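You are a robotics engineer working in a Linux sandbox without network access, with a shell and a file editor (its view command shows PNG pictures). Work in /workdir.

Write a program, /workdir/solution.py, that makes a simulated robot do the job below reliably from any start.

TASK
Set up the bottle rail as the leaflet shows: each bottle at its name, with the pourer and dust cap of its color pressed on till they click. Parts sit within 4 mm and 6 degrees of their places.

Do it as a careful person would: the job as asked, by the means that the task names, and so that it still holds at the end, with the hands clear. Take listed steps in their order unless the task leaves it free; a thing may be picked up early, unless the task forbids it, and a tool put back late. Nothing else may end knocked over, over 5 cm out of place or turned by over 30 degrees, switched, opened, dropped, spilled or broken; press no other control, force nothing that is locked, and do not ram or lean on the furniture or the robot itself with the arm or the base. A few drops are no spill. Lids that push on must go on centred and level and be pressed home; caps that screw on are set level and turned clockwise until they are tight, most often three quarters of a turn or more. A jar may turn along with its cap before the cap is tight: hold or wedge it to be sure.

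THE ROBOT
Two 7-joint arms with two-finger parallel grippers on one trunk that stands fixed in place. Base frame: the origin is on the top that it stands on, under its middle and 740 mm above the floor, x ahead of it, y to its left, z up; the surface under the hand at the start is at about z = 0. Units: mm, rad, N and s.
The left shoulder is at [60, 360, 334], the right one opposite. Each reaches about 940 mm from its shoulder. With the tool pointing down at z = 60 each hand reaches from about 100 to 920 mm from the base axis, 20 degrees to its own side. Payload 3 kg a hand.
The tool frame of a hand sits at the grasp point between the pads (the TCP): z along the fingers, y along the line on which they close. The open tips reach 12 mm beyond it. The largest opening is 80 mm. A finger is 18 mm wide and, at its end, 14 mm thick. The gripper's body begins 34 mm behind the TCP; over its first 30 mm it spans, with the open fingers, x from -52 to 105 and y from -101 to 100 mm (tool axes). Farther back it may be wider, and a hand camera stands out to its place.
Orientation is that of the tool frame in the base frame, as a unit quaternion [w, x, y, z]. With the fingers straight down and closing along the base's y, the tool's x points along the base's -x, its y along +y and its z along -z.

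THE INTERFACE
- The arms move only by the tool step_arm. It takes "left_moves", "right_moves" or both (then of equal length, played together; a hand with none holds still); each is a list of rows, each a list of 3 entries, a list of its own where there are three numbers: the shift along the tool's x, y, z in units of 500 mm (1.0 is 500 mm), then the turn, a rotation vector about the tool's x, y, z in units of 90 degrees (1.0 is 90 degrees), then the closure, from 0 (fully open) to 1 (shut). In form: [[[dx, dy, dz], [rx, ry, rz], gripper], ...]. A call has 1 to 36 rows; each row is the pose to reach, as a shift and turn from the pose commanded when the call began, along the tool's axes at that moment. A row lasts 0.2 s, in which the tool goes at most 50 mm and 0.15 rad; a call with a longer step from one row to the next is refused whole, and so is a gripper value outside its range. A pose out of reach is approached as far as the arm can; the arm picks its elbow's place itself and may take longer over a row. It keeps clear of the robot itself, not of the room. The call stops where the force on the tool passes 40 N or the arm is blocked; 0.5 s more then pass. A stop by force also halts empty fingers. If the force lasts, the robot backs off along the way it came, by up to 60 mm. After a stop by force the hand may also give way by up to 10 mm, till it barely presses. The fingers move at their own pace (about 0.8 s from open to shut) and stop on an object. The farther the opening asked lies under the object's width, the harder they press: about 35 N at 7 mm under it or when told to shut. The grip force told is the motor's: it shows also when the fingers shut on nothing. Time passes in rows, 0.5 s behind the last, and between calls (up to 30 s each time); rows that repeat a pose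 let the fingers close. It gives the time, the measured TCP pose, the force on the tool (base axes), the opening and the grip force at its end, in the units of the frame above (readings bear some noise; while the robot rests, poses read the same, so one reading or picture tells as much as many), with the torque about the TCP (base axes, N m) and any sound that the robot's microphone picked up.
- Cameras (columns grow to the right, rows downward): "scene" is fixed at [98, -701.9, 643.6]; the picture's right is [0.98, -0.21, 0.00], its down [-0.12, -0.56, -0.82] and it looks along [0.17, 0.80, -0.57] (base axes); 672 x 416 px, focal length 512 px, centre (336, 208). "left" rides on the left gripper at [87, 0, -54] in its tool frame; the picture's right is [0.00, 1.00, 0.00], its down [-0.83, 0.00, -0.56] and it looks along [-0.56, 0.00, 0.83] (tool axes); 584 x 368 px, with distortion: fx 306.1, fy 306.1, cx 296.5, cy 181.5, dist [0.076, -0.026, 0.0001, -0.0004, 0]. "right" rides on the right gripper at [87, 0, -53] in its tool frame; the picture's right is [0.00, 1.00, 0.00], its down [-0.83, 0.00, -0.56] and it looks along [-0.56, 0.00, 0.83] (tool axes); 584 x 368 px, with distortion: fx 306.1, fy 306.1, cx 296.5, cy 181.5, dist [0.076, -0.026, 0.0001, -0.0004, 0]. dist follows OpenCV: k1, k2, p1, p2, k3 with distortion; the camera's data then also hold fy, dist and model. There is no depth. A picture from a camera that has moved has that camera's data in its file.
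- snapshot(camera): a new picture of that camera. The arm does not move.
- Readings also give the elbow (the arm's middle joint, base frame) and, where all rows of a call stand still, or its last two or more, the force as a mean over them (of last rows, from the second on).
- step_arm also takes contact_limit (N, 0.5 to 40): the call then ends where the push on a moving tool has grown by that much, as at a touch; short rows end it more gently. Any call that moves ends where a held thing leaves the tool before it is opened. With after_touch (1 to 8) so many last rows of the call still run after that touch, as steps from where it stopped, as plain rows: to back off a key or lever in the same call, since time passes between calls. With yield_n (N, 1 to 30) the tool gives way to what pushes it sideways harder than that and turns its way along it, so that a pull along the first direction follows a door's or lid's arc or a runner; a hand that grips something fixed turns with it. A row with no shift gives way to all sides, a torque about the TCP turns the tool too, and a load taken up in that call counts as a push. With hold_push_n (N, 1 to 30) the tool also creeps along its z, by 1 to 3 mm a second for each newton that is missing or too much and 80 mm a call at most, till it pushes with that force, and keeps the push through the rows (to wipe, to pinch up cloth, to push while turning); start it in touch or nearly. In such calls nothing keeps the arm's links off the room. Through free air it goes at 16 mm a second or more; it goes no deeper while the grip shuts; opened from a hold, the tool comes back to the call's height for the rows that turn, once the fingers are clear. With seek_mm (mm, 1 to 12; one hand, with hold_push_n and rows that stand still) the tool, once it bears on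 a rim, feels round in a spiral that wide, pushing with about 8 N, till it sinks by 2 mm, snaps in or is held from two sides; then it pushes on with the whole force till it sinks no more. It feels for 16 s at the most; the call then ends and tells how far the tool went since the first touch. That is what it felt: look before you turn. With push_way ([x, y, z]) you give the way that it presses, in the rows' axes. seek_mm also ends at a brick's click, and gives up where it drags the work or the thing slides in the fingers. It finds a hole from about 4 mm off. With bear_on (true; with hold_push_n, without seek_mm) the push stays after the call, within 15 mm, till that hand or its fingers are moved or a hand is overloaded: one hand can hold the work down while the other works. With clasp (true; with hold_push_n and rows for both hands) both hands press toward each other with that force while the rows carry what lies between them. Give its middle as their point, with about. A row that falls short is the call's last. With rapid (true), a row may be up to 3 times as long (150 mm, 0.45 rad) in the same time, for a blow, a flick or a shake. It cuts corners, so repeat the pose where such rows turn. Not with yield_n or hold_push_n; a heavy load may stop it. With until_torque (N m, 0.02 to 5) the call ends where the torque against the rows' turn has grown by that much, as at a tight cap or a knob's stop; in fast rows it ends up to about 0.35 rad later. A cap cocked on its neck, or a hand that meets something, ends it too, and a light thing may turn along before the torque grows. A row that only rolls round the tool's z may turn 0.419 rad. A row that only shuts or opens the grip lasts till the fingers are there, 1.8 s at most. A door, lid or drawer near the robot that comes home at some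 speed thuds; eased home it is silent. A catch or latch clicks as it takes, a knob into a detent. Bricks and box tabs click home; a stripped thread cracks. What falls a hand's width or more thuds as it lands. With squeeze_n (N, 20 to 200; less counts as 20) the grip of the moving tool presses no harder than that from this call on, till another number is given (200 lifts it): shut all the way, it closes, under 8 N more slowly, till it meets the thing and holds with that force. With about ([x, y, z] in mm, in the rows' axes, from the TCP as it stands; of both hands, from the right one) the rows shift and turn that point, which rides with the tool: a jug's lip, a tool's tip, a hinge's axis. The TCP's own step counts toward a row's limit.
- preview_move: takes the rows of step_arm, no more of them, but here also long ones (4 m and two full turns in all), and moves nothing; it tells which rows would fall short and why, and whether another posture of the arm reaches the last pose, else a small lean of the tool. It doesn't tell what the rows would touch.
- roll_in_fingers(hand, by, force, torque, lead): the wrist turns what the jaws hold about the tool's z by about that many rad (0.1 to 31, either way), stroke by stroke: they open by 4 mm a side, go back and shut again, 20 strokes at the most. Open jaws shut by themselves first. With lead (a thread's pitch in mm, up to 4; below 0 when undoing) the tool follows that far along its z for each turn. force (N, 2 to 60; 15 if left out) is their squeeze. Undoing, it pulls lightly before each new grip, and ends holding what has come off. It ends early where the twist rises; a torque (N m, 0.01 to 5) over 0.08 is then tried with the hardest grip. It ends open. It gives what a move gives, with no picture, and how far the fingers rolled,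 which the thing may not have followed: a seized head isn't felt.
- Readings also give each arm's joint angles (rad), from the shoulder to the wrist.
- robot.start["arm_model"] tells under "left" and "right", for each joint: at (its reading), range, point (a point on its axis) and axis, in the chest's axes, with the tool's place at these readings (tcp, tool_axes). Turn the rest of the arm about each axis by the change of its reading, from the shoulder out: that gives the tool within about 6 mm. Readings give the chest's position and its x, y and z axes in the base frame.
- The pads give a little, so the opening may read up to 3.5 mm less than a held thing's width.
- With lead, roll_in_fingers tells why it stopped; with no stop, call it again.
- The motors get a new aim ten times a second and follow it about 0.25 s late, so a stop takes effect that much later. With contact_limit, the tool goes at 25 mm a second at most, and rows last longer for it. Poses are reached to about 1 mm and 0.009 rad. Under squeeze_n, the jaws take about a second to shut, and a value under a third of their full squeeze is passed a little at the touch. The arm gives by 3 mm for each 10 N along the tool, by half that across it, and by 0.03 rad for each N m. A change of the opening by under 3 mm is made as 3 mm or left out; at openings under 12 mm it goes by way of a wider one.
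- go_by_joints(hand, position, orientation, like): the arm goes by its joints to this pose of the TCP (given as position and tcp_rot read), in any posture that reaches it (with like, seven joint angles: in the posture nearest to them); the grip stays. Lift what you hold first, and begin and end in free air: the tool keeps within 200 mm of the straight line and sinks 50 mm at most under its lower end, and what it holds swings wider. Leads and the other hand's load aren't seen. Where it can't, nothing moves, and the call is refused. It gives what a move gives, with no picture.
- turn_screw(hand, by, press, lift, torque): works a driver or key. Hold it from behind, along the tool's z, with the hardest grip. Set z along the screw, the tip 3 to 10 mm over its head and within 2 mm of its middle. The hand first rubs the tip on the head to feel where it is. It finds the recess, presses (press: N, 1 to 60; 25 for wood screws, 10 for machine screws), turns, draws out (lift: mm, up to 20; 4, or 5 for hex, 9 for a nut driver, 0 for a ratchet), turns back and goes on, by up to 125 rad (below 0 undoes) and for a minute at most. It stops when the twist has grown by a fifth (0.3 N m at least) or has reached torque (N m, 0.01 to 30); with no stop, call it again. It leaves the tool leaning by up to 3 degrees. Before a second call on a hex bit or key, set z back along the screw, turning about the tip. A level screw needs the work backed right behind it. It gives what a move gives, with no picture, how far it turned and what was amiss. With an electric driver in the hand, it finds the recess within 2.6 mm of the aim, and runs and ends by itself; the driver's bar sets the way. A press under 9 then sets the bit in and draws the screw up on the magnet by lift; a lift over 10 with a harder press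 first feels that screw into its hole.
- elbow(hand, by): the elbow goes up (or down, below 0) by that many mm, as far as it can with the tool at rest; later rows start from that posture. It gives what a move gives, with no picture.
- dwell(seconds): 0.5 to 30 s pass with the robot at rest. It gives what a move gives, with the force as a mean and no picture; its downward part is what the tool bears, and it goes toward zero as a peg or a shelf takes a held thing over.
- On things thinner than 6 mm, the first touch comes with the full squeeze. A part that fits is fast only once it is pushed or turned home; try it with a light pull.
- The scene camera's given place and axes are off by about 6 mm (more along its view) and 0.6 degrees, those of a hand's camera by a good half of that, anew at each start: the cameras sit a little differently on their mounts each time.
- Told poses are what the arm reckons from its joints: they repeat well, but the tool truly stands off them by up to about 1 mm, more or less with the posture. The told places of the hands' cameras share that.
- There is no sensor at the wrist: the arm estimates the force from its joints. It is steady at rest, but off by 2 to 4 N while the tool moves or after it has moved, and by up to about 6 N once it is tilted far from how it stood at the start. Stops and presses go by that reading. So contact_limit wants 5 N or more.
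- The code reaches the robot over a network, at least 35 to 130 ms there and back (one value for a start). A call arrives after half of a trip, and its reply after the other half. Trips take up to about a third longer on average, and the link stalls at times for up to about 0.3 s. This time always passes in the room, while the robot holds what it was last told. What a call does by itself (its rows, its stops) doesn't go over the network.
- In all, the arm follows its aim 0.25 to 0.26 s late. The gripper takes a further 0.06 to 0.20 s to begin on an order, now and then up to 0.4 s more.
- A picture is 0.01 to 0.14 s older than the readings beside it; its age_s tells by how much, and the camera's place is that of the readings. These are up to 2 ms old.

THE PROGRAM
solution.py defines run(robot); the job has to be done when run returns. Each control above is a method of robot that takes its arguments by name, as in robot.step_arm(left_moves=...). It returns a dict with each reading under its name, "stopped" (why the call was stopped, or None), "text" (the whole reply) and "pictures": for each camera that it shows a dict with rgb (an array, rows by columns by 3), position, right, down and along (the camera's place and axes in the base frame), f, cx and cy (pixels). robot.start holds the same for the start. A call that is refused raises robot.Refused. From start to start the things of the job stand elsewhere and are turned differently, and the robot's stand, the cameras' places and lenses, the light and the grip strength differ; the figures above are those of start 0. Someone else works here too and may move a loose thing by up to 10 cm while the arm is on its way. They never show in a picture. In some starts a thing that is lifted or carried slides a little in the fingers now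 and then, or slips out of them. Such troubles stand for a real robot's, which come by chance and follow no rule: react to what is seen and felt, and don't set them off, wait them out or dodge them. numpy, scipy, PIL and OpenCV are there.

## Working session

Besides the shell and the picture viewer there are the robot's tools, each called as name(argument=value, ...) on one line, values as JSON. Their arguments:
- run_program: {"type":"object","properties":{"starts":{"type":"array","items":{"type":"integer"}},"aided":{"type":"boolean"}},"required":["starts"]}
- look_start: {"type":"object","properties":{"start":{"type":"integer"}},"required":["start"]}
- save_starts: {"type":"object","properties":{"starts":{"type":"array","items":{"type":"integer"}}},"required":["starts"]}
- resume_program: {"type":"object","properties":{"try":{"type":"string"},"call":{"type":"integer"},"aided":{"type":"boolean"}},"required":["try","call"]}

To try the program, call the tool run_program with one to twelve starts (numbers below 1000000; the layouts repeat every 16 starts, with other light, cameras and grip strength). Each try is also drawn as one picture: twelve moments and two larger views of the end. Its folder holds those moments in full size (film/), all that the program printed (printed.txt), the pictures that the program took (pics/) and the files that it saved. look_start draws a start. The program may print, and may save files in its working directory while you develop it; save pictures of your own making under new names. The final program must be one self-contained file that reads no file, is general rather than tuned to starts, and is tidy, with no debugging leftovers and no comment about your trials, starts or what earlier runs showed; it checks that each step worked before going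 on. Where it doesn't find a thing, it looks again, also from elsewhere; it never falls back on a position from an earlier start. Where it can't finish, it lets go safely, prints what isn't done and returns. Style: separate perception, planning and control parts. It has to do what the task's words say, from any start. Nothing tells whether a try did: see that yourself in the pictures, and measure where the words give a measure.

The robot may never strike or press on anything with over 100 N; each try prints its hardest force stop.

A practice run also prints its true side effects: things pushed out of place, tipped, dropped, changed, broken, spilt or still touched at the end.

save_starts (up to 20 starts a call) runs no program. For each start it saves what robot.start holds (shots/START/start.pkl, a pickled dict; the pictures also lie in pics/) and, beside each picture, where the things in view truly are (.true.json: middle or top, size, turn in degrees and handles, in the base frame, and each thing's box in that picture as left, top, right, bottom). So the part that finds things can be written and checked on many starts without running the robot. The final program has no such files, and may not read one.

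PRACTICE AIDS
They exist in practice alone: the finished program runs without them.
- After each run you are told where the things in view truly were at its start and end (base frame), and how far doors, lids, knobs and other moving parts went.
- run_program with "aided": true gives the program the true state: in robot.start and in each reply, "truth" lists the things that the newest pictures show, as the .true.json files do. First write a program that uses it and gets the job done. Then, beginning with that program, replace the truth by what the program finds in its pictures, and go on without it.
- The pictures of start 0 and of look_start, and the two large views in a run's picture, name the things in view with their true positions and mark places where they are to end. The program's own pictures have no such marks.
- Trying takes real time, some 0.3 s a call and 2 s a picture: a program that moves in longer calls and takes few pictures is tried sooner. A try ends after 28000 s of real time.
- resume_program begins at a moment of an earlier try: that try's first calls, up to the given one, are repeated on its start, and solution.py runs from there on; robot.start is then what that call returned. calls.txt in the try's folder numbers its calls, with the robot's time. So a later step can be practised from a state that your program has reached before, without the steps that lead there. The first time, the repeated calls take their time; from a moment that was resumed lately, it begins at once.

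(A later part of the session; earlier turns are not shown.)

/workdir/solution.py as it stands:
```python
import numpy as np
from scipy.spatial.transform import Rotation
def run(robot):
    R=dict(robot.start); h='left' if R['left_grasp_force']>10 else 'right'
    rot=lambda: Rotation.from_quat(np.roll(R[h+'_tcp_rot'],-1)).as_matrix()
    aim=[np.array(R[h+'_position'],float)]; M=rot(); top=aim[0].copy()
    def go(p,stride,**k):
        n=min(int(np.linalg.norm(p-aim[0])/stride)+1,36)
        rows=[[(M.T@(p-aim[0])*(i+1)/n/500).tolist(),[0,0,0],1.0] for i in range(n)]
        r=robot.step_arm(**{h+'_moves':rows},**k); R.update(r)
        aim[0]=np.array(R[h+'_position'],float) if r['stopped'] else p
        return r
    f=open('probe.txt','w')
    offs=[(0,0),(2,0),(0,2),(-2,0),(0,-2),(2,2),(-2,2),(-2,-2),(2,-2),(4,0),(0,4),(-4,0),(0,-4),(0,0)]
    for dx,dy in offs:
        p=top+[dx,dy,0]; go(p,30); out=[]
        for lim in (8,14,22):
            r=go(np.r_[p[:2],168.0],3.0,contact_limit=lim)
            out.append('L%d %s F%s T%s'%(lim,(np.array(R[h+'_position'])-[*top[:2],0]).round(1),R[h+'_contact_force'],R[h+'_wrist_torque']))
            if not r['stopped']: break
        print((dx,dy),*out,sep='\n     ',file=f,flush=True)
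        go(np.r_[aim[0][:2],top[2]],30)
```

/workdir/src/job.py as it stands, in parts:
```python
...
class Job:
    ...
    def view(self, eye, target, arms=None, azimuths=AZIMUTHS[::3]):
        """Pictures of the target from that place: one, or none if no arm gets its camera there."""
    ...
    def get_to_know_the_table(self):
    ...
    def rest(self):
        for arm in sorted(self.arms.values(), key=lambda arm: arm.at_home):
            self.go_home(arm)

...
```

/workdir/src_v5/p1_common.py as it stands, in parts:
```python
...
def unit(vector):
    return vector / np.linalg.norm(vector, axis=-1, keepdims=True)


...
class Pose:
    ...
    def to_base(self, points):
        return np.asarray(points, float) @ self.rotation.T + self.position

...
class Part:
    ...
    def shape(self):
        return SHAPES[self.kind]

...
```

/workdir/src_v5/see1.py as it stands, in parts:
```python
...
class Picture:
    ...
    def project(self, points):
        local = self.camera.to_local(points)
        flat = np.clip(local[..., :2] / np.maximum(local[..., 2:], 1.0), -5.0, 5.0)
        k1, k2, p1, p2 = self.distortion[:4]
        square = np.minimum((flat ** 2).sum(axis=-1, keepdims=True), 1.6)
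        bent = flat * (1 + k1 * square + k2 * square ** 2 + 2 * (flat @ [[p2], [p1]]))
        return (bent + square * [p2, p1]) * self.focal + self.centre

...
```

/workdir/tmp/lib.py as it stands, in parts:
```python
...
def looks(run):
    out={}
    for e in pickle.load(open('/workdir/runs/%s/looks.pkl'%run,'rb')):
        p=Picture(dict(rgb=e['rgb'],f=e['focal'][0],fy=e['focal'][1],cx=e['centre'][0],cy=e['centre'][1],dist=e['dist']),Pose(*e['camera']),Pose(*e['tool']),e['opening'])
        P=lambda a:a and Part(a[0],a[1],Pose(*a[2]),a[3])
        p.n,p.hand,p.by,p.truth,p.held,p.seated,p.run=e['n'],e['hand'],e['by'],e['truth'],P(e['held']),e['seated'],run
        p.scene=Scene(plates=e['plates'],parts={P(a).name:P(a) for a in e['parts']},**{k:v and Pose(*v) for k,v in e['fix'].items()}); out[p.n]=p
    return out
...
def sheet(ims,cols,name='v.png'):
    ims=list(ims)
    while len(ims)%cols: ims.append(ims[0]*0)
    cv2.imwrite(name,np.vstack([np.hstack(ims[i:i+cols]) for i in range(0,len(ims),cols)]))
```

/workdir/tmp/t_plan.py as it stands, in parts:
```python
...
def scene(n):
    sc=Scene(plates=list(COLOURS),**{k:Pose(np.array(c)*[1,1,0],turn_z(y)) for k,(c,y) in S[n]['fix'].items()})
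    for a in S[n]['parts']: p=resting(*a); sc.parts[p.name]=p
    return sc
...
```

```bash
cd /workdir; cat src/p1_common.py
```

```text
"""Sets up the bottle rail: the bottles into their wells, then the pourers, then the dust caps.

The file has four parts:
  shapes      the known sizes of the things, and the record of where they are
  perception  finds and measures the things in the pictures of the hand cameras
  planning    kinematics, clearances, and the choice of grasps and paths
  control     moves the arms, checks each step and runs the job

Units are mm, rad, N and s; places are in the base frame unless said otherwise.
"""
import copy
from collections import Counter, defaultdict
from contextlib import suppress
from dataclasses import dataclass, field, replace
from functools import cached_property
from itertools import islice, product, takewhile

import cv2
import numpy as np
from scipy.ndimage import map_coordinates
from scipy.sparse.csgraph import dijkstra
from scipy.spatial import cKDTree
from scipy.spatial.transform import Rotation

# ======================================================================================
# Shapes
# ======================================================================================

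COLOURS = ("blue", "yellow", "red", "green")
UP = np.array([0.0, 0.0, 1.0])

RAIL_SIZE = (304.0, 84.0, 50.0)
WELL_OFFSETS = (-111.0, -37.0, 37.0, 111.0)
WELL_RADIUS = 27.5
BLOCK_SIZE = (204.0, 48.0, 28.0)
LEAFLET_SIZE = (420.0, 193.0, 265.0)
LEVELS = (0.0, BLOCK_SIZE[2], RAIL_SIZE[2])
LABEL = (50.5, 93.3)
CAP_WIDTH, CAP_BORE = 14.35, 10.8
RIM_HEIGHT, RIM_RADII = 154.8, (10.8, 13.3)

# Opposite corners of the boxes that enclose the hand's body, and a finger from its face on.
HAND_BOXES = (
    ((-21, -103, -100), (21, 103, -34)), ((-32, -45, -108), (32, 45, -72)),
    ((-53, -18, -76), (-21, 18, -36)), ((21, -6, -98), (80, 6, -58)), ((72, -17, -75), (111, 17, -34)),
)
FINGER_BOXES = (
    ((-9, 0, -6), (9, 14, 10)), ((-6, 0, 10), (6, 14, 12)),
    ((-10, 7, -18), (10, 21, -6)), ((-11, 12, -34), (11, 27, -18)),
)
# Straight edges of a finger pad, from the middle of its face: start, end, points to measure.
PAD_EDGES = (
    ((8.7, 0.8, 9.56), (8.7, 7.8, 9.56), 10),
    ((8.42, 9.35, 8.0), (8.42, 9.4, -5.0), 20),
    ((8.0, 8.22, -5.44), (-8.0, 8.22, -5.44), 16),
    ((-8.7, 0.6, -5.44), (-8.7, 7.4, -5.44), 10),
    ((-8.7, -0.1, -5.2), (-8.7, -0.17, -1.0), 8),
)


def unit(vector):
    return vector / np.linalg.norm(vector, axis=-1, keepdims=True)


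def turn_y(angle):
    c, s = np.cos(angle), np.sin(angle)
    zero, one = np.zeros_like(c), np.ones_like(c)
    return np.stack([c, zero, s, zero, one, zero, -s, zero, c], -1).reshape(np.shape(c) + (3, 3))


def turn_z(angle):
    c, s = np.cos(angle), np.sin(angle)
    zero, one = np.zeros_like(c), np.ones_like(c)
    return np.stack([c, -s, zero, s, c, zero, zero, zero, one], -1).reshape(np.shape(c) + (3, 3))


def turn_by(rotation_vector):
    return Rotation.from_rotvec(rotation_vector).as_matrix()


def turn_between(a, b):
    """The least rotation that takes the direction a to the direction b."""
    normal = np.cross(a, b) + [0.0, 1e-12, 0.0]
    sine = np.linalg.norm(normal, axis=-1, keepdims=True)
    return turn_by(normal / sine * np.arctan2(sine, (a * b).sum(axis=-1, keepdims=True)))


def angle_between(a, b):
    return float(np.arccos(np.clip(a @ b, -1.0, 1.0)))


def direction(azimuth, elevation=0.0):
    flat = np.cos(elevation)
    return np.array([flat * np.cos(azimuth), flat * np.sin(azimuth), np.sin(elevation)])


def lattice(*steps):
    return np.stack(np.meshgrid(*steps, indexing="ij"), -1).reshape(-1, len(steps))


def circle(centre, radius, count):
    angles = np.arange(count) * 2 * np.pi / count
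    return centre + radius * np.c_[np.cos(angles), np.sin(angles), np.zeros(count)]


def box_corners(box):
    return lattice(*np.transpose(box))


def box_surface(size, spacing):
    """Points on the top and the sides of a box that stands on the origin."""
    points = lattice(*(np.linspace(-1, 1, int(length / spacing) + 2) for length in size))
    outer = (np.abs(points[:, :2]).max(axis=1) == 1) | (points[:, 2] == 1)
    return (points[outer] + UP) * size / 2


def finger_boxes(opening):
    """Boxes that enclose the two fingers, in the tool's axes."""
    boxes = np.array(FINGER_BOXES, float) + [0, opening / 2, 0]
    return np.concatenate([boxes, np.sort(boxes * [1, -1, 1], axis=1)])


@dataclass(frozen=True)
class Pose:
    position: np.ndarray
    rotation: np.ndarray

    def shifted(self, shift):
        return Pose(self.position + shift, self.rotation)

    def to_base(self, points):
        return np.asarray(points, float) @ self.rotation.T + self.position

    def to_local(self, points):
        return (np.asarray(points, float) - self.position) @ self.rotation

    def carry(self, local):
        """The pose in the base frame of what has that pose in this one's axes."""
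        return Pose(self.to_base(local.position), self.rotation @ local.rotation)

    def relative(self, other):
        """The other pose in this one's axes."""
        return Pose(self.to_local(other.position), self.rotation.T @ other.rotation)

    def towards(self, other, share):
        """The pose that share of the straight way to the other one."""
        turn = Rotation.from_matrix(self.rotation.T @ other.rotation).as_rotvec()
        return Pose(self.position + share * (other.position - self.position),
                    self.rotation @ turn_by(share * turn))

    def gap(self, other):
        """Distance and angle to the other pose."""
        return (float(np.linalg.norm(other.position - self.position)),
                float(Rotation.from_matrix(self.rotation.T @ other.rotation).magnitude()))


ORIGIN = Pose(np.zeros(3), np.eye(3))


def tool_rotation(azimuth, lean=0.0):
    """The tool pointing down, then leant to point along the azimuth.

    The camera rides on the side opposite the azimuth: low for a lean above 0, high below 0.
    """
    return turn_z(azimuth) @ turn_y(np.pi - np.asarray(lean, float))


@dataclass(frozen=True)
class Shape:
    """A turned part, along its axis from the end that is lowest in the finished rail.

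    bands   convex pieces: what shows them, and their profile as (height, radius) pairs
    middle  the height of the middle of its coloured piece
    rests   the ways it stands or lies: the axis' elevation, and how high the middle then is
    patch   the least and the most area that its colour covers in a view
    seat    the height in the part below it at which it sits, and how deep it goes on or in
    """
    bands: tuple
    middle: float
    rests: tuple
    patch: tuple
    seat: tuple

    @property
    def length(self):
        return self.bands[-1][1][-1][0]

    @cached_property
    def rings(self):
        """For each band, points on the rings of its profile."""
        return [np.concatenate([circle(height * UP, radius, 40) for height, radius in profile])
                for _, profile in self.bands]

    def radius_at(self, height):
        return np.max([np.interp(height, *np.transpose(profile), left=0, right=0)
                       for _, profile in self.bands], axis=0)


STANDING = np.pi / 2
SHAPES = {
    "bottle": Shape(
        bands=((None, ((0, 26), (108, 26), (127, 14))), (None, ((127, 14), (155, 14)))),
        middle=72.0, rests=((STANDING, 72.0),), patch=(150, 5000), seat=(8.0, 42.0)),
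    "pourer": Shape(
        bands=(("dark", ((0, 6.5), (3.6, 7.3), (21, 7.6))),
               *(("dark", ((rib - 1.6, 7.3), (rib - 0.3, 9.4), (rib + 0.3, 9.4), (rib + 1.6, 7.3)))
                 for rib in (5.2, 10.3, 15.4)),
               ("colour", ((21, 14.8), (33.5, 14.8), (36.5, 6))),
               (None, ((36.5, 4.4), (69.5, 3.1)))),
        middle=28.0, rests=((STANDING, 35.0), (0.37, 16.5), (-0.03, 14.8), (-0.33, 16.3)),
        patch=(200, 1300), seat=(134.0, 21.0)),
    "cap": Shape(
        bands=(("colour", ((0, 9.2), (3.2, 9.2))),
               ("colour", ((3.2, 8.1), (27, 6.9), (30, 5.8), (31.5, 3.6)))),
        middle=15.5, rests=((STANDING, 15.5), (-0.07, 8.0)), patch=(120, 900), seat=(42.0, 27.5)),
}
BELOW = {"pourer": "bottle", "cap": "pourer"}


@dataclass(frozen=True)
class Part:
    """A bottle, pourer or cap. Its pose has z along its axis; score tells how well it was seen."""
    kind: str
    colour: str
    pose: Pose
    score: float = 0.0

    @property
    def name(self):
        return f"{self.colour} {self.kind}"

    @property
    def shape(self):
        return SHAPES[self.kind]

    @property
    def axis(self):
        return self.pose.rotation[:, 2]

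    @property
    def middle(self):
        return self.point(self.shape.middle)

    @property
    def azimuth(self):
        return float(np.arctan2(self.axis[1], self.axis[0]))

    @property
    def standing(self):
        return self.axis[2] > 0.9

    @property
    def level(self):
        """The height of what it rests on: the table, the drying block or the rail."""
        lowest = max(min(self.point(0)[2], self.point(self.shape.length)[2]), 0.0)
        return max(level for level in LEVELS if level < lowest + 3)

    def point(self, height):
        return self.pose.position + height * self.axis

    def at(self, pose):
        return replace(self, pose=pose)

    def surface(self):
        heights = np.linspace(0, self.shape.length, 24)
        rings = [circle(height * UP, radius, int(6 + radius / 2))
                 for height, radius in zip(heights, self.shape.radius_at(heights))]
        return self.pose.to_base(np.concatenate(rings))


def resting(kind, colour, middle, azimuth, elevation):
    rotation = turn_z(azimuth) @ turn_y(STANDING - elevation)
    return Part(kind, colour, Pose(middle - SHAPES[kind].middle * rotation[:, 2], rotation))


@dataclass
class Scene:
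    """Where the things are, as far as they have been seen."""
    rail: Pose = None
    plates: list = None
    block: Pose = None
    leaflet: Pose = None
    parts: dict = field(default_factory=dict)

    def with_part(self, part):
        return replace(self, parts={**self.parts, part.name: part})

    def without(self, part):
        return replace(self, parts={name: other for name, other in self.parts.items() if name != part.name})

    def seat(self, part):
        """Where the part's lower end belongs."""
        height = part.shape.seat[0]
        if part.kind == "bottle":
            return self.rail.to_base([WELL_OFFSETS[self.plates.index(part.colour)], 0.0, height])
        return self.parts[f"{part.colour} {BELOW[part.kind]}"].point(height)

    def bears(self, part):
        """Whether there is something under the part, at its level."""
        return part.level == 0 or any(
            pose and size[2] == part.level and (2 * np.abs(pose.to_local(part.middle)) < size)[:2].all()
            for pose, size in ((self.block, BLOCK_SIZE), (self.rail, RAIL_SIZE)))

    def surface(self):
        """Points all over the things."""
        points = [part.surface() for part in self.parts.values()]
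        if self.rail:
            points.append(self.rail.to_base(box_surface(RAIL_SIZE, 10)))
        if self.block:
            points.append(self.block.to_base(box_surface(BLOCK_SIZE, 7)))
        if self.leaflet:
            sheets = lattice(np.linspace(-0.5, 0.5, 31), np.linspace(-0.5, 0.5, 45), [0.0])
            sheets[:, 2] = 1 - 2 * np.abs(sheets[:, 1])
            points.append(self.leaflet.to_base(sheets * LEAFLET_SIZE))
        return points
```

```bash
cd /workdir; cat src/see3.py src/see4.py; cat build.sh
```

```text
def top_outline(size, shown_by):
    half_length, half_width, height = size[0] / 2, size[1] / 2, size[2]
    corners = np.array([(-half_length, -half_width, height), (half_length, -half_width, height),
                        (half_length, half_width, height), (-half_length, half_width, height)])
    return [straight_edge(corners[i], corners[(i + 1) % 4], (0, 0, height), shown_by,
                          int(size[i % 2] / 6)) for i in range(4)]


def rail_outline():
    return top_outline(RAIL_SIZE, "pale") + [
        round_edge(np.array([offset, 0.0, RAIL_SIZE[2]]), WELL_RADIUS, "bright", 32, hole=True)
        for offset in WELL_OFFSETS]


def leaflet_outline(up_to):
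    """The foot of the leaflet's front, and its two leaning sides up to that height."""
    half_width, half_depth, height = LEAFLET_SIZE[0] / 2, LEAFLET_SIZE[1] / 2, LEAFLET_SIZE[2]
    left, right = np.array([-half_width, -half_depth, 0]), np.array([half_width, -half_depth, 0])
    rise, inside = np.array([0, half_depth * up_to / height, up_to]), (0, -half_depth / 2, height / 2)
    return [straight_edge(start, end, inside, "pale", int(np.linalg.norm(end - start) / 6))
            for start, end in ((left, right), (left, left + rise), (right, right + rise))]


def search_table(pictures, outline, height, full_turn, count=5):
    """The poses on the table at which a level outline at that height meets edges best."""
    cell = 4.0
    xs, ys = np.arange(-80, 880, cell), np.arange(-760, 840, cell)
    grid = np.stack(np.meshgrid(xs, ys, [height], indexing="ij"), -1)[:, :, 0]
    falls = {edge.shown_by: np.zeros(grid.shape[:2], complex) for edge in outline}
    views = np.zeros(grid.shape[:2])
    for picture in pictures:
        pixels = picture.project(grid)
        seen = cv2.erode(np.uint8(picture.sample("open", pixels) > 0.99), np.ones((5, 5)))
        views += seen
        for name in falls:
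            along_x, along_y = np.gradient(cv2.GaussianBlur(picture.sample(name, pixels), (0, 0), 1.0))
            fall = -(along_x + 1j * along_y)
            falls[name] += seen * fall / (np.abs(fall) + 0.03)
    spectra = {name: np.fft.fft2(fall / np.maximum(views, 1)) for name, fall in falls.items()}

    best, best_angle = np.full(views.shape, -np.inf), np.zeros(views.shape)
    for angle in np.arange(0, 2 * np.pi if full_turn else np.pi, 0.045):
        stamps = {name: np.zeros(views.shape, complex) for name in falls}
        for edge in outline:
            normals = np.cross(edge.tangents, UP)
            normals *= np.sign(((edge.points - edge.inside) * normals).sum(axis=1, keepdims=True))
            cells = np.round(edge.points @ turn_z(angle).T / cell).astype(int)
            np.add.at(stamps[edge.shown_by], (cells[:, 0], cells[:, 1]),
                      (normals[:, 0] + 1j * normals[:, 1]) * np.exp(1j * angle))
        score = np.fft.ifft2(sum(spectra[name] * np.fft.fft2(stamps[name]).conj() for name in falls)).real
        best_angle[score > best] = angle
        best = np.maximum(best, score)

    poses = []
    for _ in range(count):
        peak = np.unravel_index(best.argmax(), best.shape)
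        poses.append(Pose(grid[peak] * [1, 1, 0], turn_z(best_angle[peak])))
        best[np.linalg.norm(grid - grid[peak], axis=-1) < 30] = -np.inf
    return poses


def fit_fixture(pictures, pose, outline, reaches):
    def place(values):
        return Pose(pose.position + [values[0], values[1], 0], pose.rotation @ turn_z(values[2]))

    return fit_outline(pictures, place, lambda *_: outline, [20, 20, 0.1], reaches)


def find_fixture(pictures, name):
    """The best fit of the rail, the drying block or the leaflet."""
    if name == "leaflet":
        guesses = search_table(pictures, leaflet_outline(25), 0.0, True)
        outline, reaches = leaflet_outline(150), (20, 10, 5, 3)
    else:
        outline = rail_outline() if name == "rail" else top_outline(BLOCK_SIZE, "bright")
        guesses, reaches = search_table(pictures, outline, outline[0].points[0, 2], False), (5, 3, 2)
    return max((fit_fixture(pictures, guess, outline, reaches) for guess in guesses),
               key=lambda fit: fit.support * np.sqrt(fit.points))


def read_plates(pictures, rail):
    """The colours of the name plates in the order of the wells, or None if they weren't seen."""
    spots = np.array([(x, 0.0, z) for x in np.linspace(-26, 26, 7) for z in (19, 27, 35)])
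    for side in (-1.0, 1.0):
        shades, weights = np.zeros((4, 4)), np.full((4, 1), 1e-6)
        for well, offset in enumerate(WELL_OFFSETS):
            points = rail.to_base(spots + [offset, side * RAIL_SIZE[1] / 2, 0])
            for picture in pictures:
                facing = unit(picture.camera.position - points[0]) @ rail.rotation[:, 1] * side
                pixels = picture.project(points[picture.shows(points)])
                if facing > 0.2 and len(pixels):
                    shades[well] += [facing * picture.sample(colour, pixels).sum() for colour in COLOURS]
                    weights[well] += facing * len(pixels)
        shades /= weights
        wells, ranked = shades.argmax(axis=0), np.sort(shades, axis=0)
        if weights.min() > 2 and len(set(wells)) == 4 and (ranked[-1] - ranked[-2]).min() > 0.15:
            return [COLOURS[index] for index in np.argsort(wells)]
    return None


def bottle_outline(part, picture):
    """The near half of a bottle's label, and the ring of its rim, which looks dark from above."""
    eye, top = part.pose.to_local(picture.camera.position), RIM_HEIGHT * UP
    radius, edges = part.shape.radius_at(part.shape.middle), []
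    if unit(eye - top)[2] > 0.25:
        edges += [round_edge(top, RIM_RADII[0], "dark", 24, hole=True), round_edge(top, RIM_RADII[1], "dark", 24)]
    for height in LABEL:
        ring = round_edge(height * UP, radius, part.colour, 48)
        near = (unit(eye - ring.points) * ring.points * [1, 1, 0]).sum(axis=1) / radius > 0.15
        points = ring.points[near]
        edges.append(Edge(points, ring.tangents[near], points + (np.mean(LABEL) - height) * UP, part.colour))
    distance = np.hypot(*eye[:2])
    if distance > 2 * radius:
        for side in (-1, 1):
            foot = radius * direction(np.arctan2(eye[1], eye[0]) + side * np.arccos(radius / distance))
            start, end = foot + np.outer(LABEL, UP)
            edges.append(straight_edge(start, end, np.mean(LABEL) * UP, part.colour, 12))
    return [edge for edge in edges if len(edge.points)]


def part_outline(part, picture):
    """The visible outline of a part's coloured and dark pieces."""
    if part.kind == "bottle":
        return bottle_outline(part, picture)
    hulls = []
    for points in part.shape.rings:
        pixels = picture.project(part.pose.to_base(points))
        order = cv2.convexHull(pixels.astype(np.float32), returnPoints=False)[:, 0]
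        order = np.r_[order, order[0]]
        hulls.append((points[order], pixels[order]))
    eye, pieces = part.pose.to_local(picture.camera.position), {}
    for index, ((shown_by, profile), (points, pixels)) in enumerate(zip(part.shape.bands, hulls)):
        if shown_by is None:
            continue
        way = np.r_[0, np.cumsum(np.linalg.norm(np.diff(pixels, axis=0), axis=1))]
        stations = np.linspace(0, way[-1], int(np.clip(way[-1] / 2, 8, 70)), endpoint=False)
        here, ahead = (np.stack([np.interp((stations + lead) % way[-1], way, column) for column in points.T], 1)
                       for lead in (0.0, 0.5))
        spots = picture.project(part.pose.to_base(here))
        keep = np.ones(len(here), bool)
        for other, (other_shown_by, other_profile) in enumerate(part.shape.bands):
            joint = other_profile[0][0] if other > index else other_profile[-1][0]
            in_front = (eye[2] > joint) == (other > index)
            if other != index and (in_front or other_shown_by == shown_by):
                keep &= depth_inside(hulls[other][1], spots) < (-1.0 if other_shown_by != shown_by else 0.0)
        inside = np.tile(np.mean([profile[0][0], profile[-1][0]]) * UP, (len(here), 1))
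        pieces.setdefault(shown_by, []).append((here[keep], unit(ahead - here + 1e-9)[keep], inside[keep]))
    edges = [Edge(*map(np.concatenate, zip(*arrays)), part.colour if shown_by == "colour" else shown_by)
             for shown_by, arrays in pieces.items()]
    bore_pixels = -CAP_BORE * picture.focal[0] * eye[2] / (eye @ eye)
    if part.kind == "cap" and bore_pixels > 4:
        edges.append(round_edge(np.zeros(3), CAP_BORE / 2, "bright", int(min(6 * bore_pixels - 20, 24)), hole=True))
    return [edge for edge in edges if len(edge.points)]


def depth_inside(polygon, pixels):
    """How far pixels lie inside a closed convex polygon as cv2.convexHull orders it."""
    inward = unit(np.diff(polygon, axis=0)[:, ::-1] * [-1.0, 1.0] + 1e-9)
    return (pixels @ inward.T - (polygon[:-1] * inward).sum(axis=1)).min(axis=1)


def fit_part(pictures, part, axes, spread, reaches):
    """Shifts and turns a part, along and about the given axes, till its outline fits."""
    def place(values):
        turn = turn_by(axes @ values[3:])
        return Pose(part.middle + axes @ values[:3] + turn @ (part.pose.position - part.middle),
                    turn @ part.pose.rotation)

    pictures = [picture for picture in pictures
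                if picture.shows([part.middle, part.point(0), part.point(part.shape.length)]).any()]
    fit = fit_outline(pictures, place, lambda pose, picture: part_outline(part.at(pose), picture),
                      spread, reaches)
    return replace(part, pose=fit.pose, score=fit.support * min(fit.points / 25, 1.0))


def reaches_for(picture, part, millimetres):
    """Narrowing search widths in pixels, for a part that may be so far from its supposed place."""
    reach = np.clip(millimetres * picture.focal[0] / np.linalg.norm(part.middle - picture.camera.position), 3, 24)
    return reach, reach / 2, max(reach / 4, 2), 2


def fit_resting(pictures, part, reaches):
    spread = [10, 10, 0.5, 0.005, 0.005, 1e-4] if part.standing else [10, 10, 0.5, 1e-4, 0.03, 0.3]
    return fit_part(pictures, part, turn_z(part.azimuth), spread, reaches)


def colour_spots(picture, colour):
    """The middle pixel and the area of each patch of that colour."""
    patches = cv2.morphologyEx(np.uint8((picture.maps[colour] > 0.55) & (picture.maps["open"] > 0)),
                               cv2.MORPH_CLOSE, np.ones((3, 3)))
    _, _, statistics, middles = cv2.connectedComponentsWithStats(patches)
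    return [(middle, row[4]) for middle, row in zip(middles[1:], statistics[1:]) if row[4] >= 25]


def first_glance(picture, part):
    """A quick measure of how well a guessed part covers its colours in the picture."""
    score = 0.0
    for shown_by, profile in part.shape.bands:
        if shown_by:
            heights = np.linspace(profile[0][0], profile[-1][0], 5)
            pixels = picture.project(part.point(heights[:, None]))
            score += picture.sample(part.colour if shown_by == "colour" else shown_by, pixels).clip(0, 1).mean()
    return score


def guesses_at(picture, kind, colour, pixel, area, levels):
    """The ways in which a part of that kind could rest at these levels so as to show as this patch."""
    guesses = []
    for (elevation, height), level in product(SHAPES[kind].rests, levels):
        middle = picture.on_plane(pixel, level + height)
        scale = picture.focal[0] / picture.camera.to_local(middle)[2]
        least, most = SHAPES[kind].patch
        if not least < area / scale ** 2 < most:
            continue
        if kind == "bottle":
            middle += 18 * unit((middle - picture.camera.position) * [1, 1, 0])
        if elevation == STANDING:
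            guesses.append(resting(kind, colour, middle, 0.0, elevation))
            continue
        turned = [resting(kind, colour, middle, azimuth, elevation) for azimuth in np.arange(24) * np.pi / 12]
        scores = np.array([first_glance(picture, part) for part in turned])
        best = int((scores + (np.roll(scores, 1) + np.roll(scores, -1)) / 2).argmax())
        guesses += [turned[best]] + ([turned[best - 12]] if kind == "cap" else [])
    return guesses


def sightings(picture, kind, colour, levels, allowed):
    """All the places where the picture shows something like such a part."""
    for pixel, area in colour_spots(picture, colour):
        guesses = [part for part in guesses_at(picture, kind, colour, pixel, area, levels) if allowed(part)]
        if guesses:
            reaches = reaches_for(picture, guesses[0], 14 if kind == "bottle" else 5)
            yield max((fit_resting([picture], part, reaches) for part in guesses), key=lambda part: part.score)
SEEN, SEEN_FAIRLY, SEEN_WELL = 0.4, 0.5, 0.6


def in_sight(eye, target, tree, short_by=15.0):
    """Whether the line from the eye to the target passes clear of the tree's points."""
    length = np.linalg.norm(target - eye)
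    line = target + np.arange(short_by, length, 4.0)[:, None] * (eye - target) / length
    return not np.isfinite(tree.query(line, distance_upper_bound=7.5)[0]).any()


def on_line_of_sight(picture, part, other):
    """Whether the other part covers the pixel at which this one's middle would show."""
    if picture.camera.to_local(other.middle)[2] < 20:
        return False
    hull = cv2.convexHull(picture.project(other.surface()).astype(np.float32))
    return cv2.pointPolygonTest(hull, tuple(map(float, picture.project(part.middle))), True) > -2


def tracked(picture, part):
    """Fits of a part at its last known place and, for a bottle, wherever its outline suits best."""
    starts = [part]
    if part.kind == "bottle":
        steps = np.arange(-120, 121, 4.0)
        shift = best_shift(picture, part.pose, part_outline(part, picture), lattice(steps, steps, [0.0]), 2.5)
        starts.append(part.at(part.pose.shifted(shift)))
    return [fit_resting([picture], start, reaches_for(picture, start, 6)) for start in starts]


def find_parts(pictures, scene, wanted, within=np.inf, fallen=()):
    """The best sighting of each wanted (kind, colour), no farther than that from its last place.

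    The parts named in fallen may have landed on the block or the rail.
    """
    fixtures = cKDTree(np.concatenate(replace(scene, block=None, parts={}).surface()))
    candidates = []
    for (kind, colour), picture in product(wanted, pictures):
        known = scene.parts.get(f"{colour} {kind}")
        levels = LEVELS if f"{colour} {kind}" in fallen and kind != "bottle" else LEVELS[:1]

        def allowed(part):
            return (np.abs(part.middle[:2]).max() < 900 and scene.bears(part)
                    and (known is None or np.linalg.norm((part.middle - known.middle)[:2]) < within)
                    and in_sight(picture.camera.position, part.middle, fixtures))

        parts = list(sightings(picture, kind, colour, levels, allowed))
        if known and picture.shows([known.middle])[0]:
            parts += [part for part in tracked(picture, known) if allowed(part)]
        for part in parts:
            if part.score > SEEN:
                jointly = fit_resting(pictures, part, (3, 2, 2)) if len(pictures) > 1 else part
                candidates.append((replace(jointly, score=(part.score + jointly.score) / 2), picture))

    names, found = {f"{colour} {kind}" for kind, colour in wanted}, {}
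    others = [part for name, part in scene.parts.items() if name not in names]
    for part, picture in sorted(candidates, key=lambda entry: -entry[0].score):
        rivals = [other for other in others + list(found.values()) if other.name != part.name]
        if part.score > SEEN and part.name not in found and not any(
                on_line_of_sight(picture, part, other) if other.colour == part.colour
                else part.kind == other.kind == "bottle" and np.linalg.norm(part.middle - other.middle) < 40
                for other in rivals):
            found[part.name] = part
    return found


def held_view(picture, held):
    """The picture as taken in the tool's axes. A small part lies in shade there, and is told by that too."""
    view = picture.seen_from(picture.tool.relative(picture.camera), ORIGIN)
    if held.kind != "bottle":
        maps = view.maps
        view.maps = {**maps, held.colour: 0.35 * maps[held.colour].clip(0, 1) - maps["whiteness"],
                     "bright": np.log(400 * maps["bright"] + 30) / 1.5,
                     "open": cv2.erode(maps["open"], np.ones((9, 9)))}
    return view


def squeezed(held, opening, more=0.0):
    """The pose of a held part, with axes that narrow a soft cap to the fingers' opening."""
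    width = min(opening / CAP_WIDTH, 1.0) + more if held.kind == "cap" else 1.0
    return Pose(held.pose.position, np.diag([1.0, width, 1.0]) @ held.pose.rotation)


def fit_held(view, held, looseness):
    """Fits a held part, which can slide and turn between the pads. Returns it and the evidence for it."""
    ray = unit(held.middle - view.camera.position)
    axes = np.transpose([np.cross([0, 1, 0], ray), [0, 1, 0], ray])

    def place(values):
        moved = held.at(Pose(axes @ values[:3], turn_by([values[3], values[4], 0])).carry(held.pose))
        return squeezed(moved, view.opening, values[5])

    spread = np.array([1.0, 0.5, 0.5, 0.02, 0.025, 0.025]) * [looseness, 1, looseness, 1, looseness, 1]
    fit = fit_outline([view], place, lambda pose, _: part_outline(held.at(pose), view), spread,
                      reaches_for(view, held, 2.5))
    rotation = turn_between(held.axis, unit(fit.pose.rotation[:, 2])) @ held.pose.rotation
    found = replace(held, pose=Pose(fit.pose.position, rotation), score=fit.support * min(fit.points / 30, 1.0))
    return found, (fit.support - SEEN) * fit.points


def measure_held(picture, held):
    """The held part in the tool's axes, as the picture shows it. It may have slid or turned."""
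    view = held_view(picture, held)
    best, most = fit_held(view, held, 1)
    most = 1.04 * most + 2
    ray = unit(held.middle - view.camera.position)
    across = np.arange(-14, 14.1, 0.7)[:, None] * np.cross([0, 1, 0], ray)
    for turn, depth in product((0, -0.15, 0.15, -0.3, 0.3, -0.5, 0.5, -0.75, 0.75), (0, 5, -5, 10)):
        start = held.at(Pose(depth * ray, turn_y(turn)).carry(held.pose))
        pose = squeezed(start, view.opening)
        slide = best_shift(view, pose, part_outline(start.at(pose), view), across, 2.0)
        found, evidence = fit_held(view, start.at(start.pose.shifted(slide)), 6)
        evidence *= 1 - np.linalg.norm(found.middle - held.middle) / 200 - angle_between(found.axis, held.axis) / 8
        if evidence > most:
            best, most = found, evidence
    return best


def between_pads(picture, colour):
    """Whether something of that colour, or deep in their shade, shows between the finger pads."""
    spots = picture.tool.to_base(lattice(np.arange(-8, 9, 2.0), [-1.0, 0.0, 1.0], np.arange(-4, 17, 2.0)))
    pixels = picture.project(spots)
    return np.mean((picture.sample(colour, pixels) > 0.3) | (picture.sample("whiteness", pixels, 1.0) < 0.175)) > 0.33


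def measure_seated(pictures, part):
    """A part that stands in the rail or on another, at the place where the pictures show it."""
    return fit_part(pictures, part, np.eye(3), [1.5, 1.5, 0.7, 0.003, 0.003, 1e-4], reaches_for(pictures[-1], part, 5))


def sits_on_seat(picture, part):
    """Whether the picture shows the part at that place, though it may sit a little high or askew."""
    seen = fit_part([picture], part, np.eye(3), [2, 2, 5, 0.05, 0.05, 1e-4], reaches_for(picture, part, 10))
    return seen.score > SEEN_FAIRLY and angle_between(seen.axis, UP) < (0.1 if part.kind == "bottle" else 0.3)


def measure_rail(pictures, rail):
    return fit_fixture(pictures, rail, rail_outline(), (10, 5, 3, 2))
#!/bin/bash
# usage: build.sh [dev]
cd /workdir
python3 - "$1" <<'P'
import sys
def head(t): return '# '+'='*86+'\n# '+t+'\n# '+'='*86+'\n\n'
r=lambda f:open('src/'+f+'.py').read().strip('\n')
def sec(t,*fs):
    b='\n\n\n'.join(map(r,fs)); return head(t)+('\n' if b.startswith(('class','def','@')) else '')+b
s='\n\n\n'.join([r('p1_common'),sec('Perception','see1','see2','see3','see4'),sec('Planning','kin','obst','plan'),sec('Control','ctl','job')])+'\n'
if sys.argv[1]=='dev': s+=open('tmp/dev.py').read()
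open('solution.py','w').write(s); compile(s,'s','exec')
P
```

```bash
cd /workdir; ls pics tmp/*.png | head -60; ./build.sh dev; python3 -c "import solution"; awk 'length>120' src/*.py
```

```text
tmp/l0.png
tmp/m.png
tmp/m2.png
tmp/scene0.png
tmp/scene1.png
tmp/scene2.png
tmp/scene3.png
tmp/self.png
tmp/v.png

pics:
```

View /workdir/runs/031_start1001/film.png

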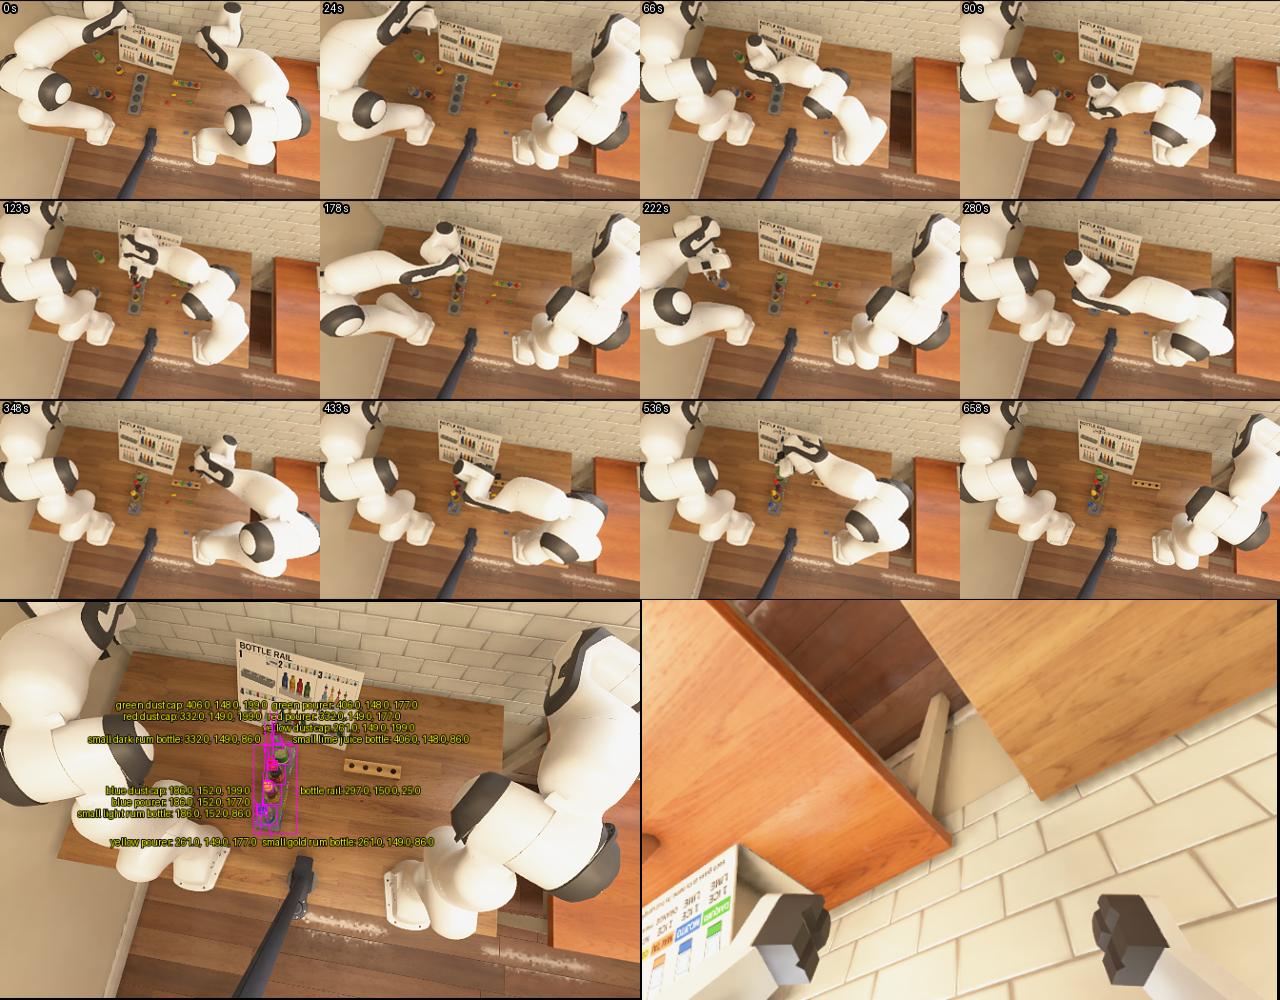

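```bash
cd /workdir/tmp; python3 - <<'EOF'
from lib import *
ims=[]
for run in ('031_start1009','031_start1002','031_start1003','031_start1006'):
    L=looks(run); c=[p for p in L.values() if 'rail_views' in p.by or 'view' in p.by]
    p=c[-1]; r=p.scene.rail; uv=p.project(r.to_base([0,0,80]))
    x=int(np.clip(uv[0]-170,0,584-340)); y=int(np.clip(uv[1]-130,0,368-260))
    ims.append(cv2.resize(np.clip(p.rgb,0,255).astype(np.uint8)[y:y+260,x:x+340,::-1],None,fx=2,fy=2,interpolation=cv2.INTER_CUBIC))
sheet(ims,2)
EOF
```

```text
(no output)
```

View /workdir/tmp/v.png

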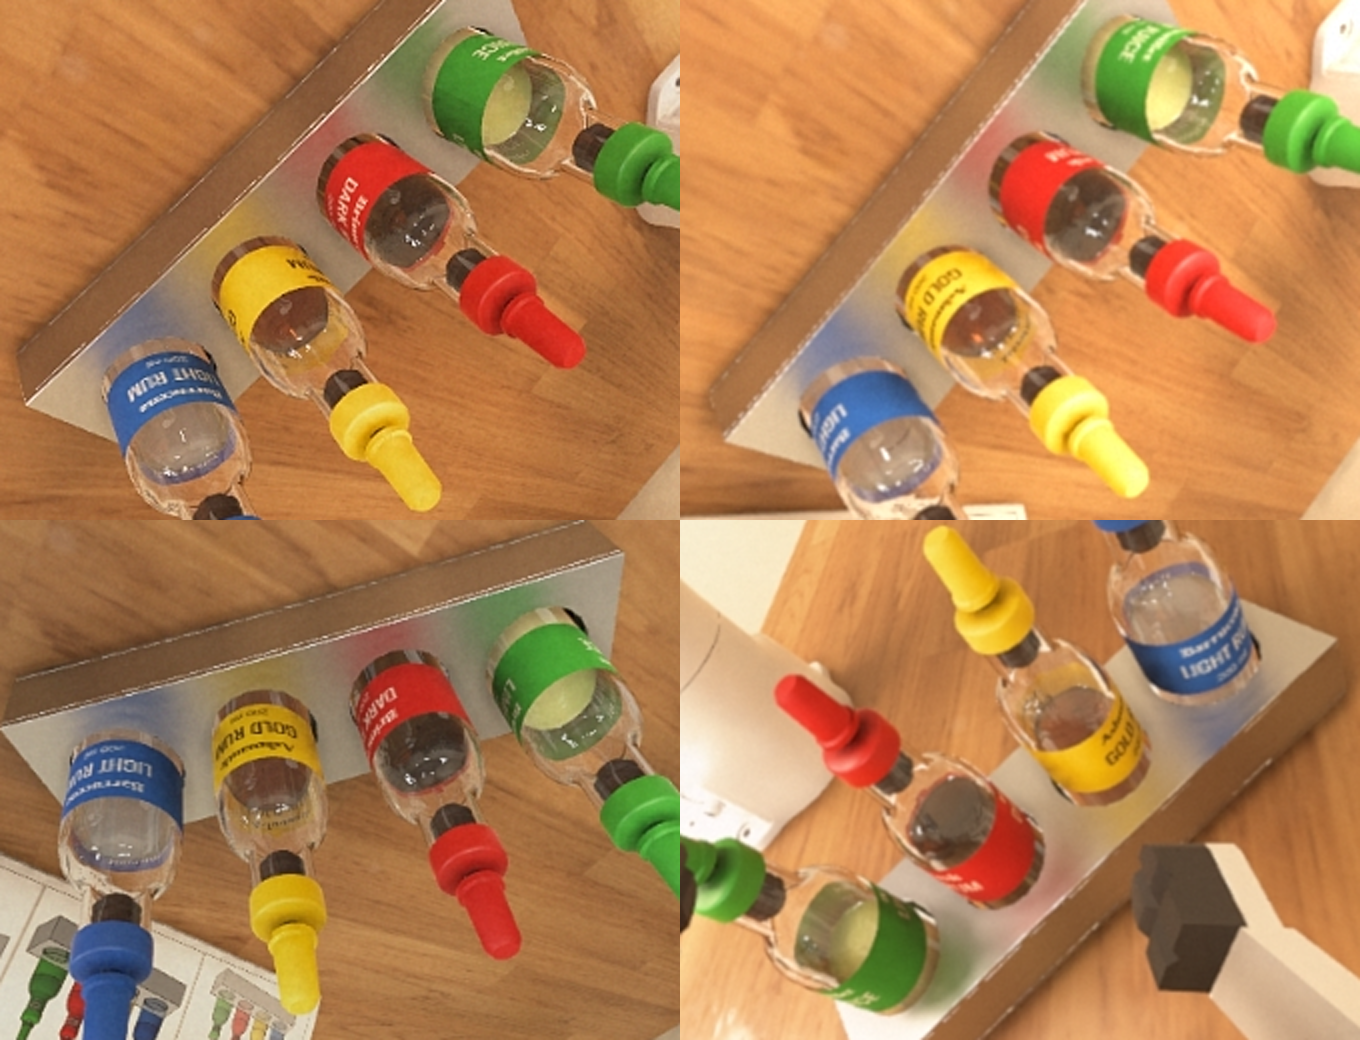

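```bash
cd /workdir; cat > solution.py <<'EOF'
EOF
./build.sh; cat >> solution.py <<'EOF'

def run(robot):
    job=Job(robot); job.get_to_know_the_table(); L=job.scene.leaflet
    for i,(x,z) in enumerate(((-110,170),(110,170),(-110,70),(110,70),(0,130))):
        t=L.to_base([x,-96.5*(1-z/265),z]); n=L.rotation@unit(np.array([0,-265,96.5]))
        for d in ((190,230,280) if x else (330,380)):
            P=job.view(t+d*unit(n+[0,0,0.45]),t,azimuths=AZIMUTHS)
            if P:
                p=P[0]; X,Z=np.meshgrid(np.arange(-210,210,.4),np.arange(265,0,-.376))
                uv=p.project(L.to_base(np.stack([X,-96.5*(1-Z/265),Z],-1))).astype(np.float32)
                cv2.imwrite('leaf%d.png'%i,cv2.remap(np.clip(p.rgb,0,255).astype(np.uint8)[...,::-1],uv[...,0],uv[...,1],cv2.INTER_CUBIC)); break
    job.rest()
EOF
```

```text
(no output)
```

run_program(starts=[1006], aided=true)

```text
start 1006: the program ran to its end; ended at 93 s after 55 calls; force stops 0; side effects: none; picture: runs/035_start1006/film.png
truly, at the start (base frame, mm): bottle rail middle [336.0, 262.0, 25.0], turned -136.0 degrees; small light rum bottle middle [137.0, 464.0, 78.0], turned 35.0 degrees; small gold rum bottle middle [483.0, 454.0, 78.0], turned -74.0 degrees; small dark rum bottle middle [282.0, 507.0, 78.0], turned -119.0 degrees; small lime juice bottle middle [487.0, 601.0, 78.0], turned -13.0 degrees; blue pourer middle [436.0, -98.0, 42.0], turned -90.0 degrees; blue dust cap middle [168.0, -202.0, 8.0], turned -161.0 degrees; yellow pourer middle [436.0, 2.0, 42.0], turned -90.0 degrees; yellow dust cap middle [210.0, 72.0, 8.0], turned 145.0 degrees; red pourer middle [499.0, -246.0, 19.0], turned -12.0 degrees; red dust cap middle [186.0, -13.0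, 8.0], turned -65.0 degrees; green pourer middle [436.0, -48.0, 42.0], turned -90.0 degrees; green dust cap middle [252.0, -71.0, 8.0], turned -109.0 degrees; leaflet middle [629.0, 71.0, 133.0], turned -82.0 degrees; drying block middle [436.0, -73.0, 14.0], turned -90.0 degrees
truly, at the end (base frame, mm): bottle rail middle [336.0, 262.0, 25.0], turned -136.0 degrees; small gold rum bottle middle [483.0, 454.0, 78.0], turned -74.0 degrees; small dark rum bottle middle [282.0, 507.0, 78.0], turned -119.0 degrees; small lime juice bottle middle [487.0, 601.0, 78.0], turned -13.0 degrees; blue pourer middle [436.0, -98.0, 42.0], turned -90.0 degrees; blue dust cap middle [168.0, -202.0, 8.0], turned -161.0 degrees; yellow pourer middle [436.0, 2.0, 42.0], turned -90.0 degrees; yellow dust cap middle [210.0, 72.0, 8.0], turned 145.0 degrees; red pourer middle [499.0, -246.0, 19.0], turned -12.0 degrees; red dust cap middle [186.0, -13.0, 8.0], turned -65.0 degrees; green pourer middle [436.0, -48.0, 42.0], turned -90.0 degrees; green dust cap middle [252.0, -71.0, 8.0], turned -109.0 degrees
```

```bash
cd /workdir/runs/035_start1006; ls *.png; python3 - <<'EOF'
import cv2,numpy as np,os
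I=[cv2.imread('leaf%d.png'%i) if os.path.exists('leaf%d.png'%i) else None for i in range(5)]
base=next(i for i in I[::-1] if i is not None).copy(); h,w=base.shape[:2]
for i,(r,c) in enumerate(((0,0),(0,1),(1,0),(1,1))):
    if I[i] is not None:
        s=(slice(r*int(h*.54),h if r else int(h*.54)),slice(c*w//2,(c+1)*w//2)); m=I[i][s].sum(2)>30; base[s][m]=I[i][s][m]
cv2.imwrite('/workdir/tmp/v.png',base)
EOF
```

```text
film.png
leaf0.png
leaf1.png
leaf2.png
leaf3.png
leaf4.png
```

View /workdir/tmp/v.png

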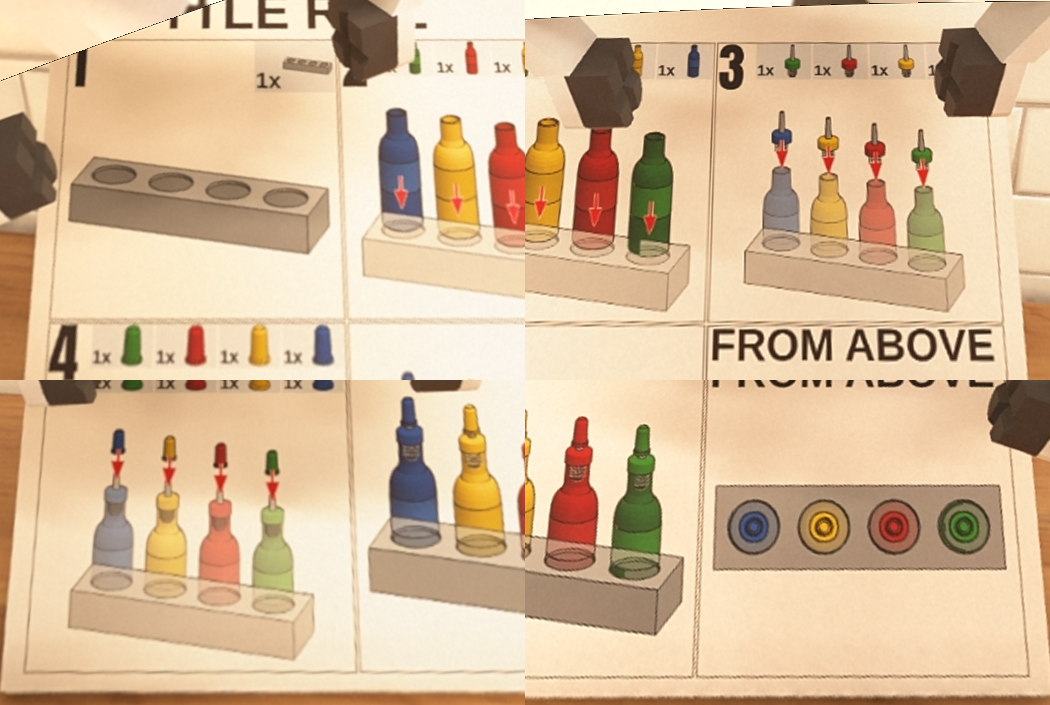

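```bash
cd /workdir; ./build.sh dev; python3 -c "import solution"; rm -rf src_v6; cp -r src src_v6
```

```text
(no output)
```

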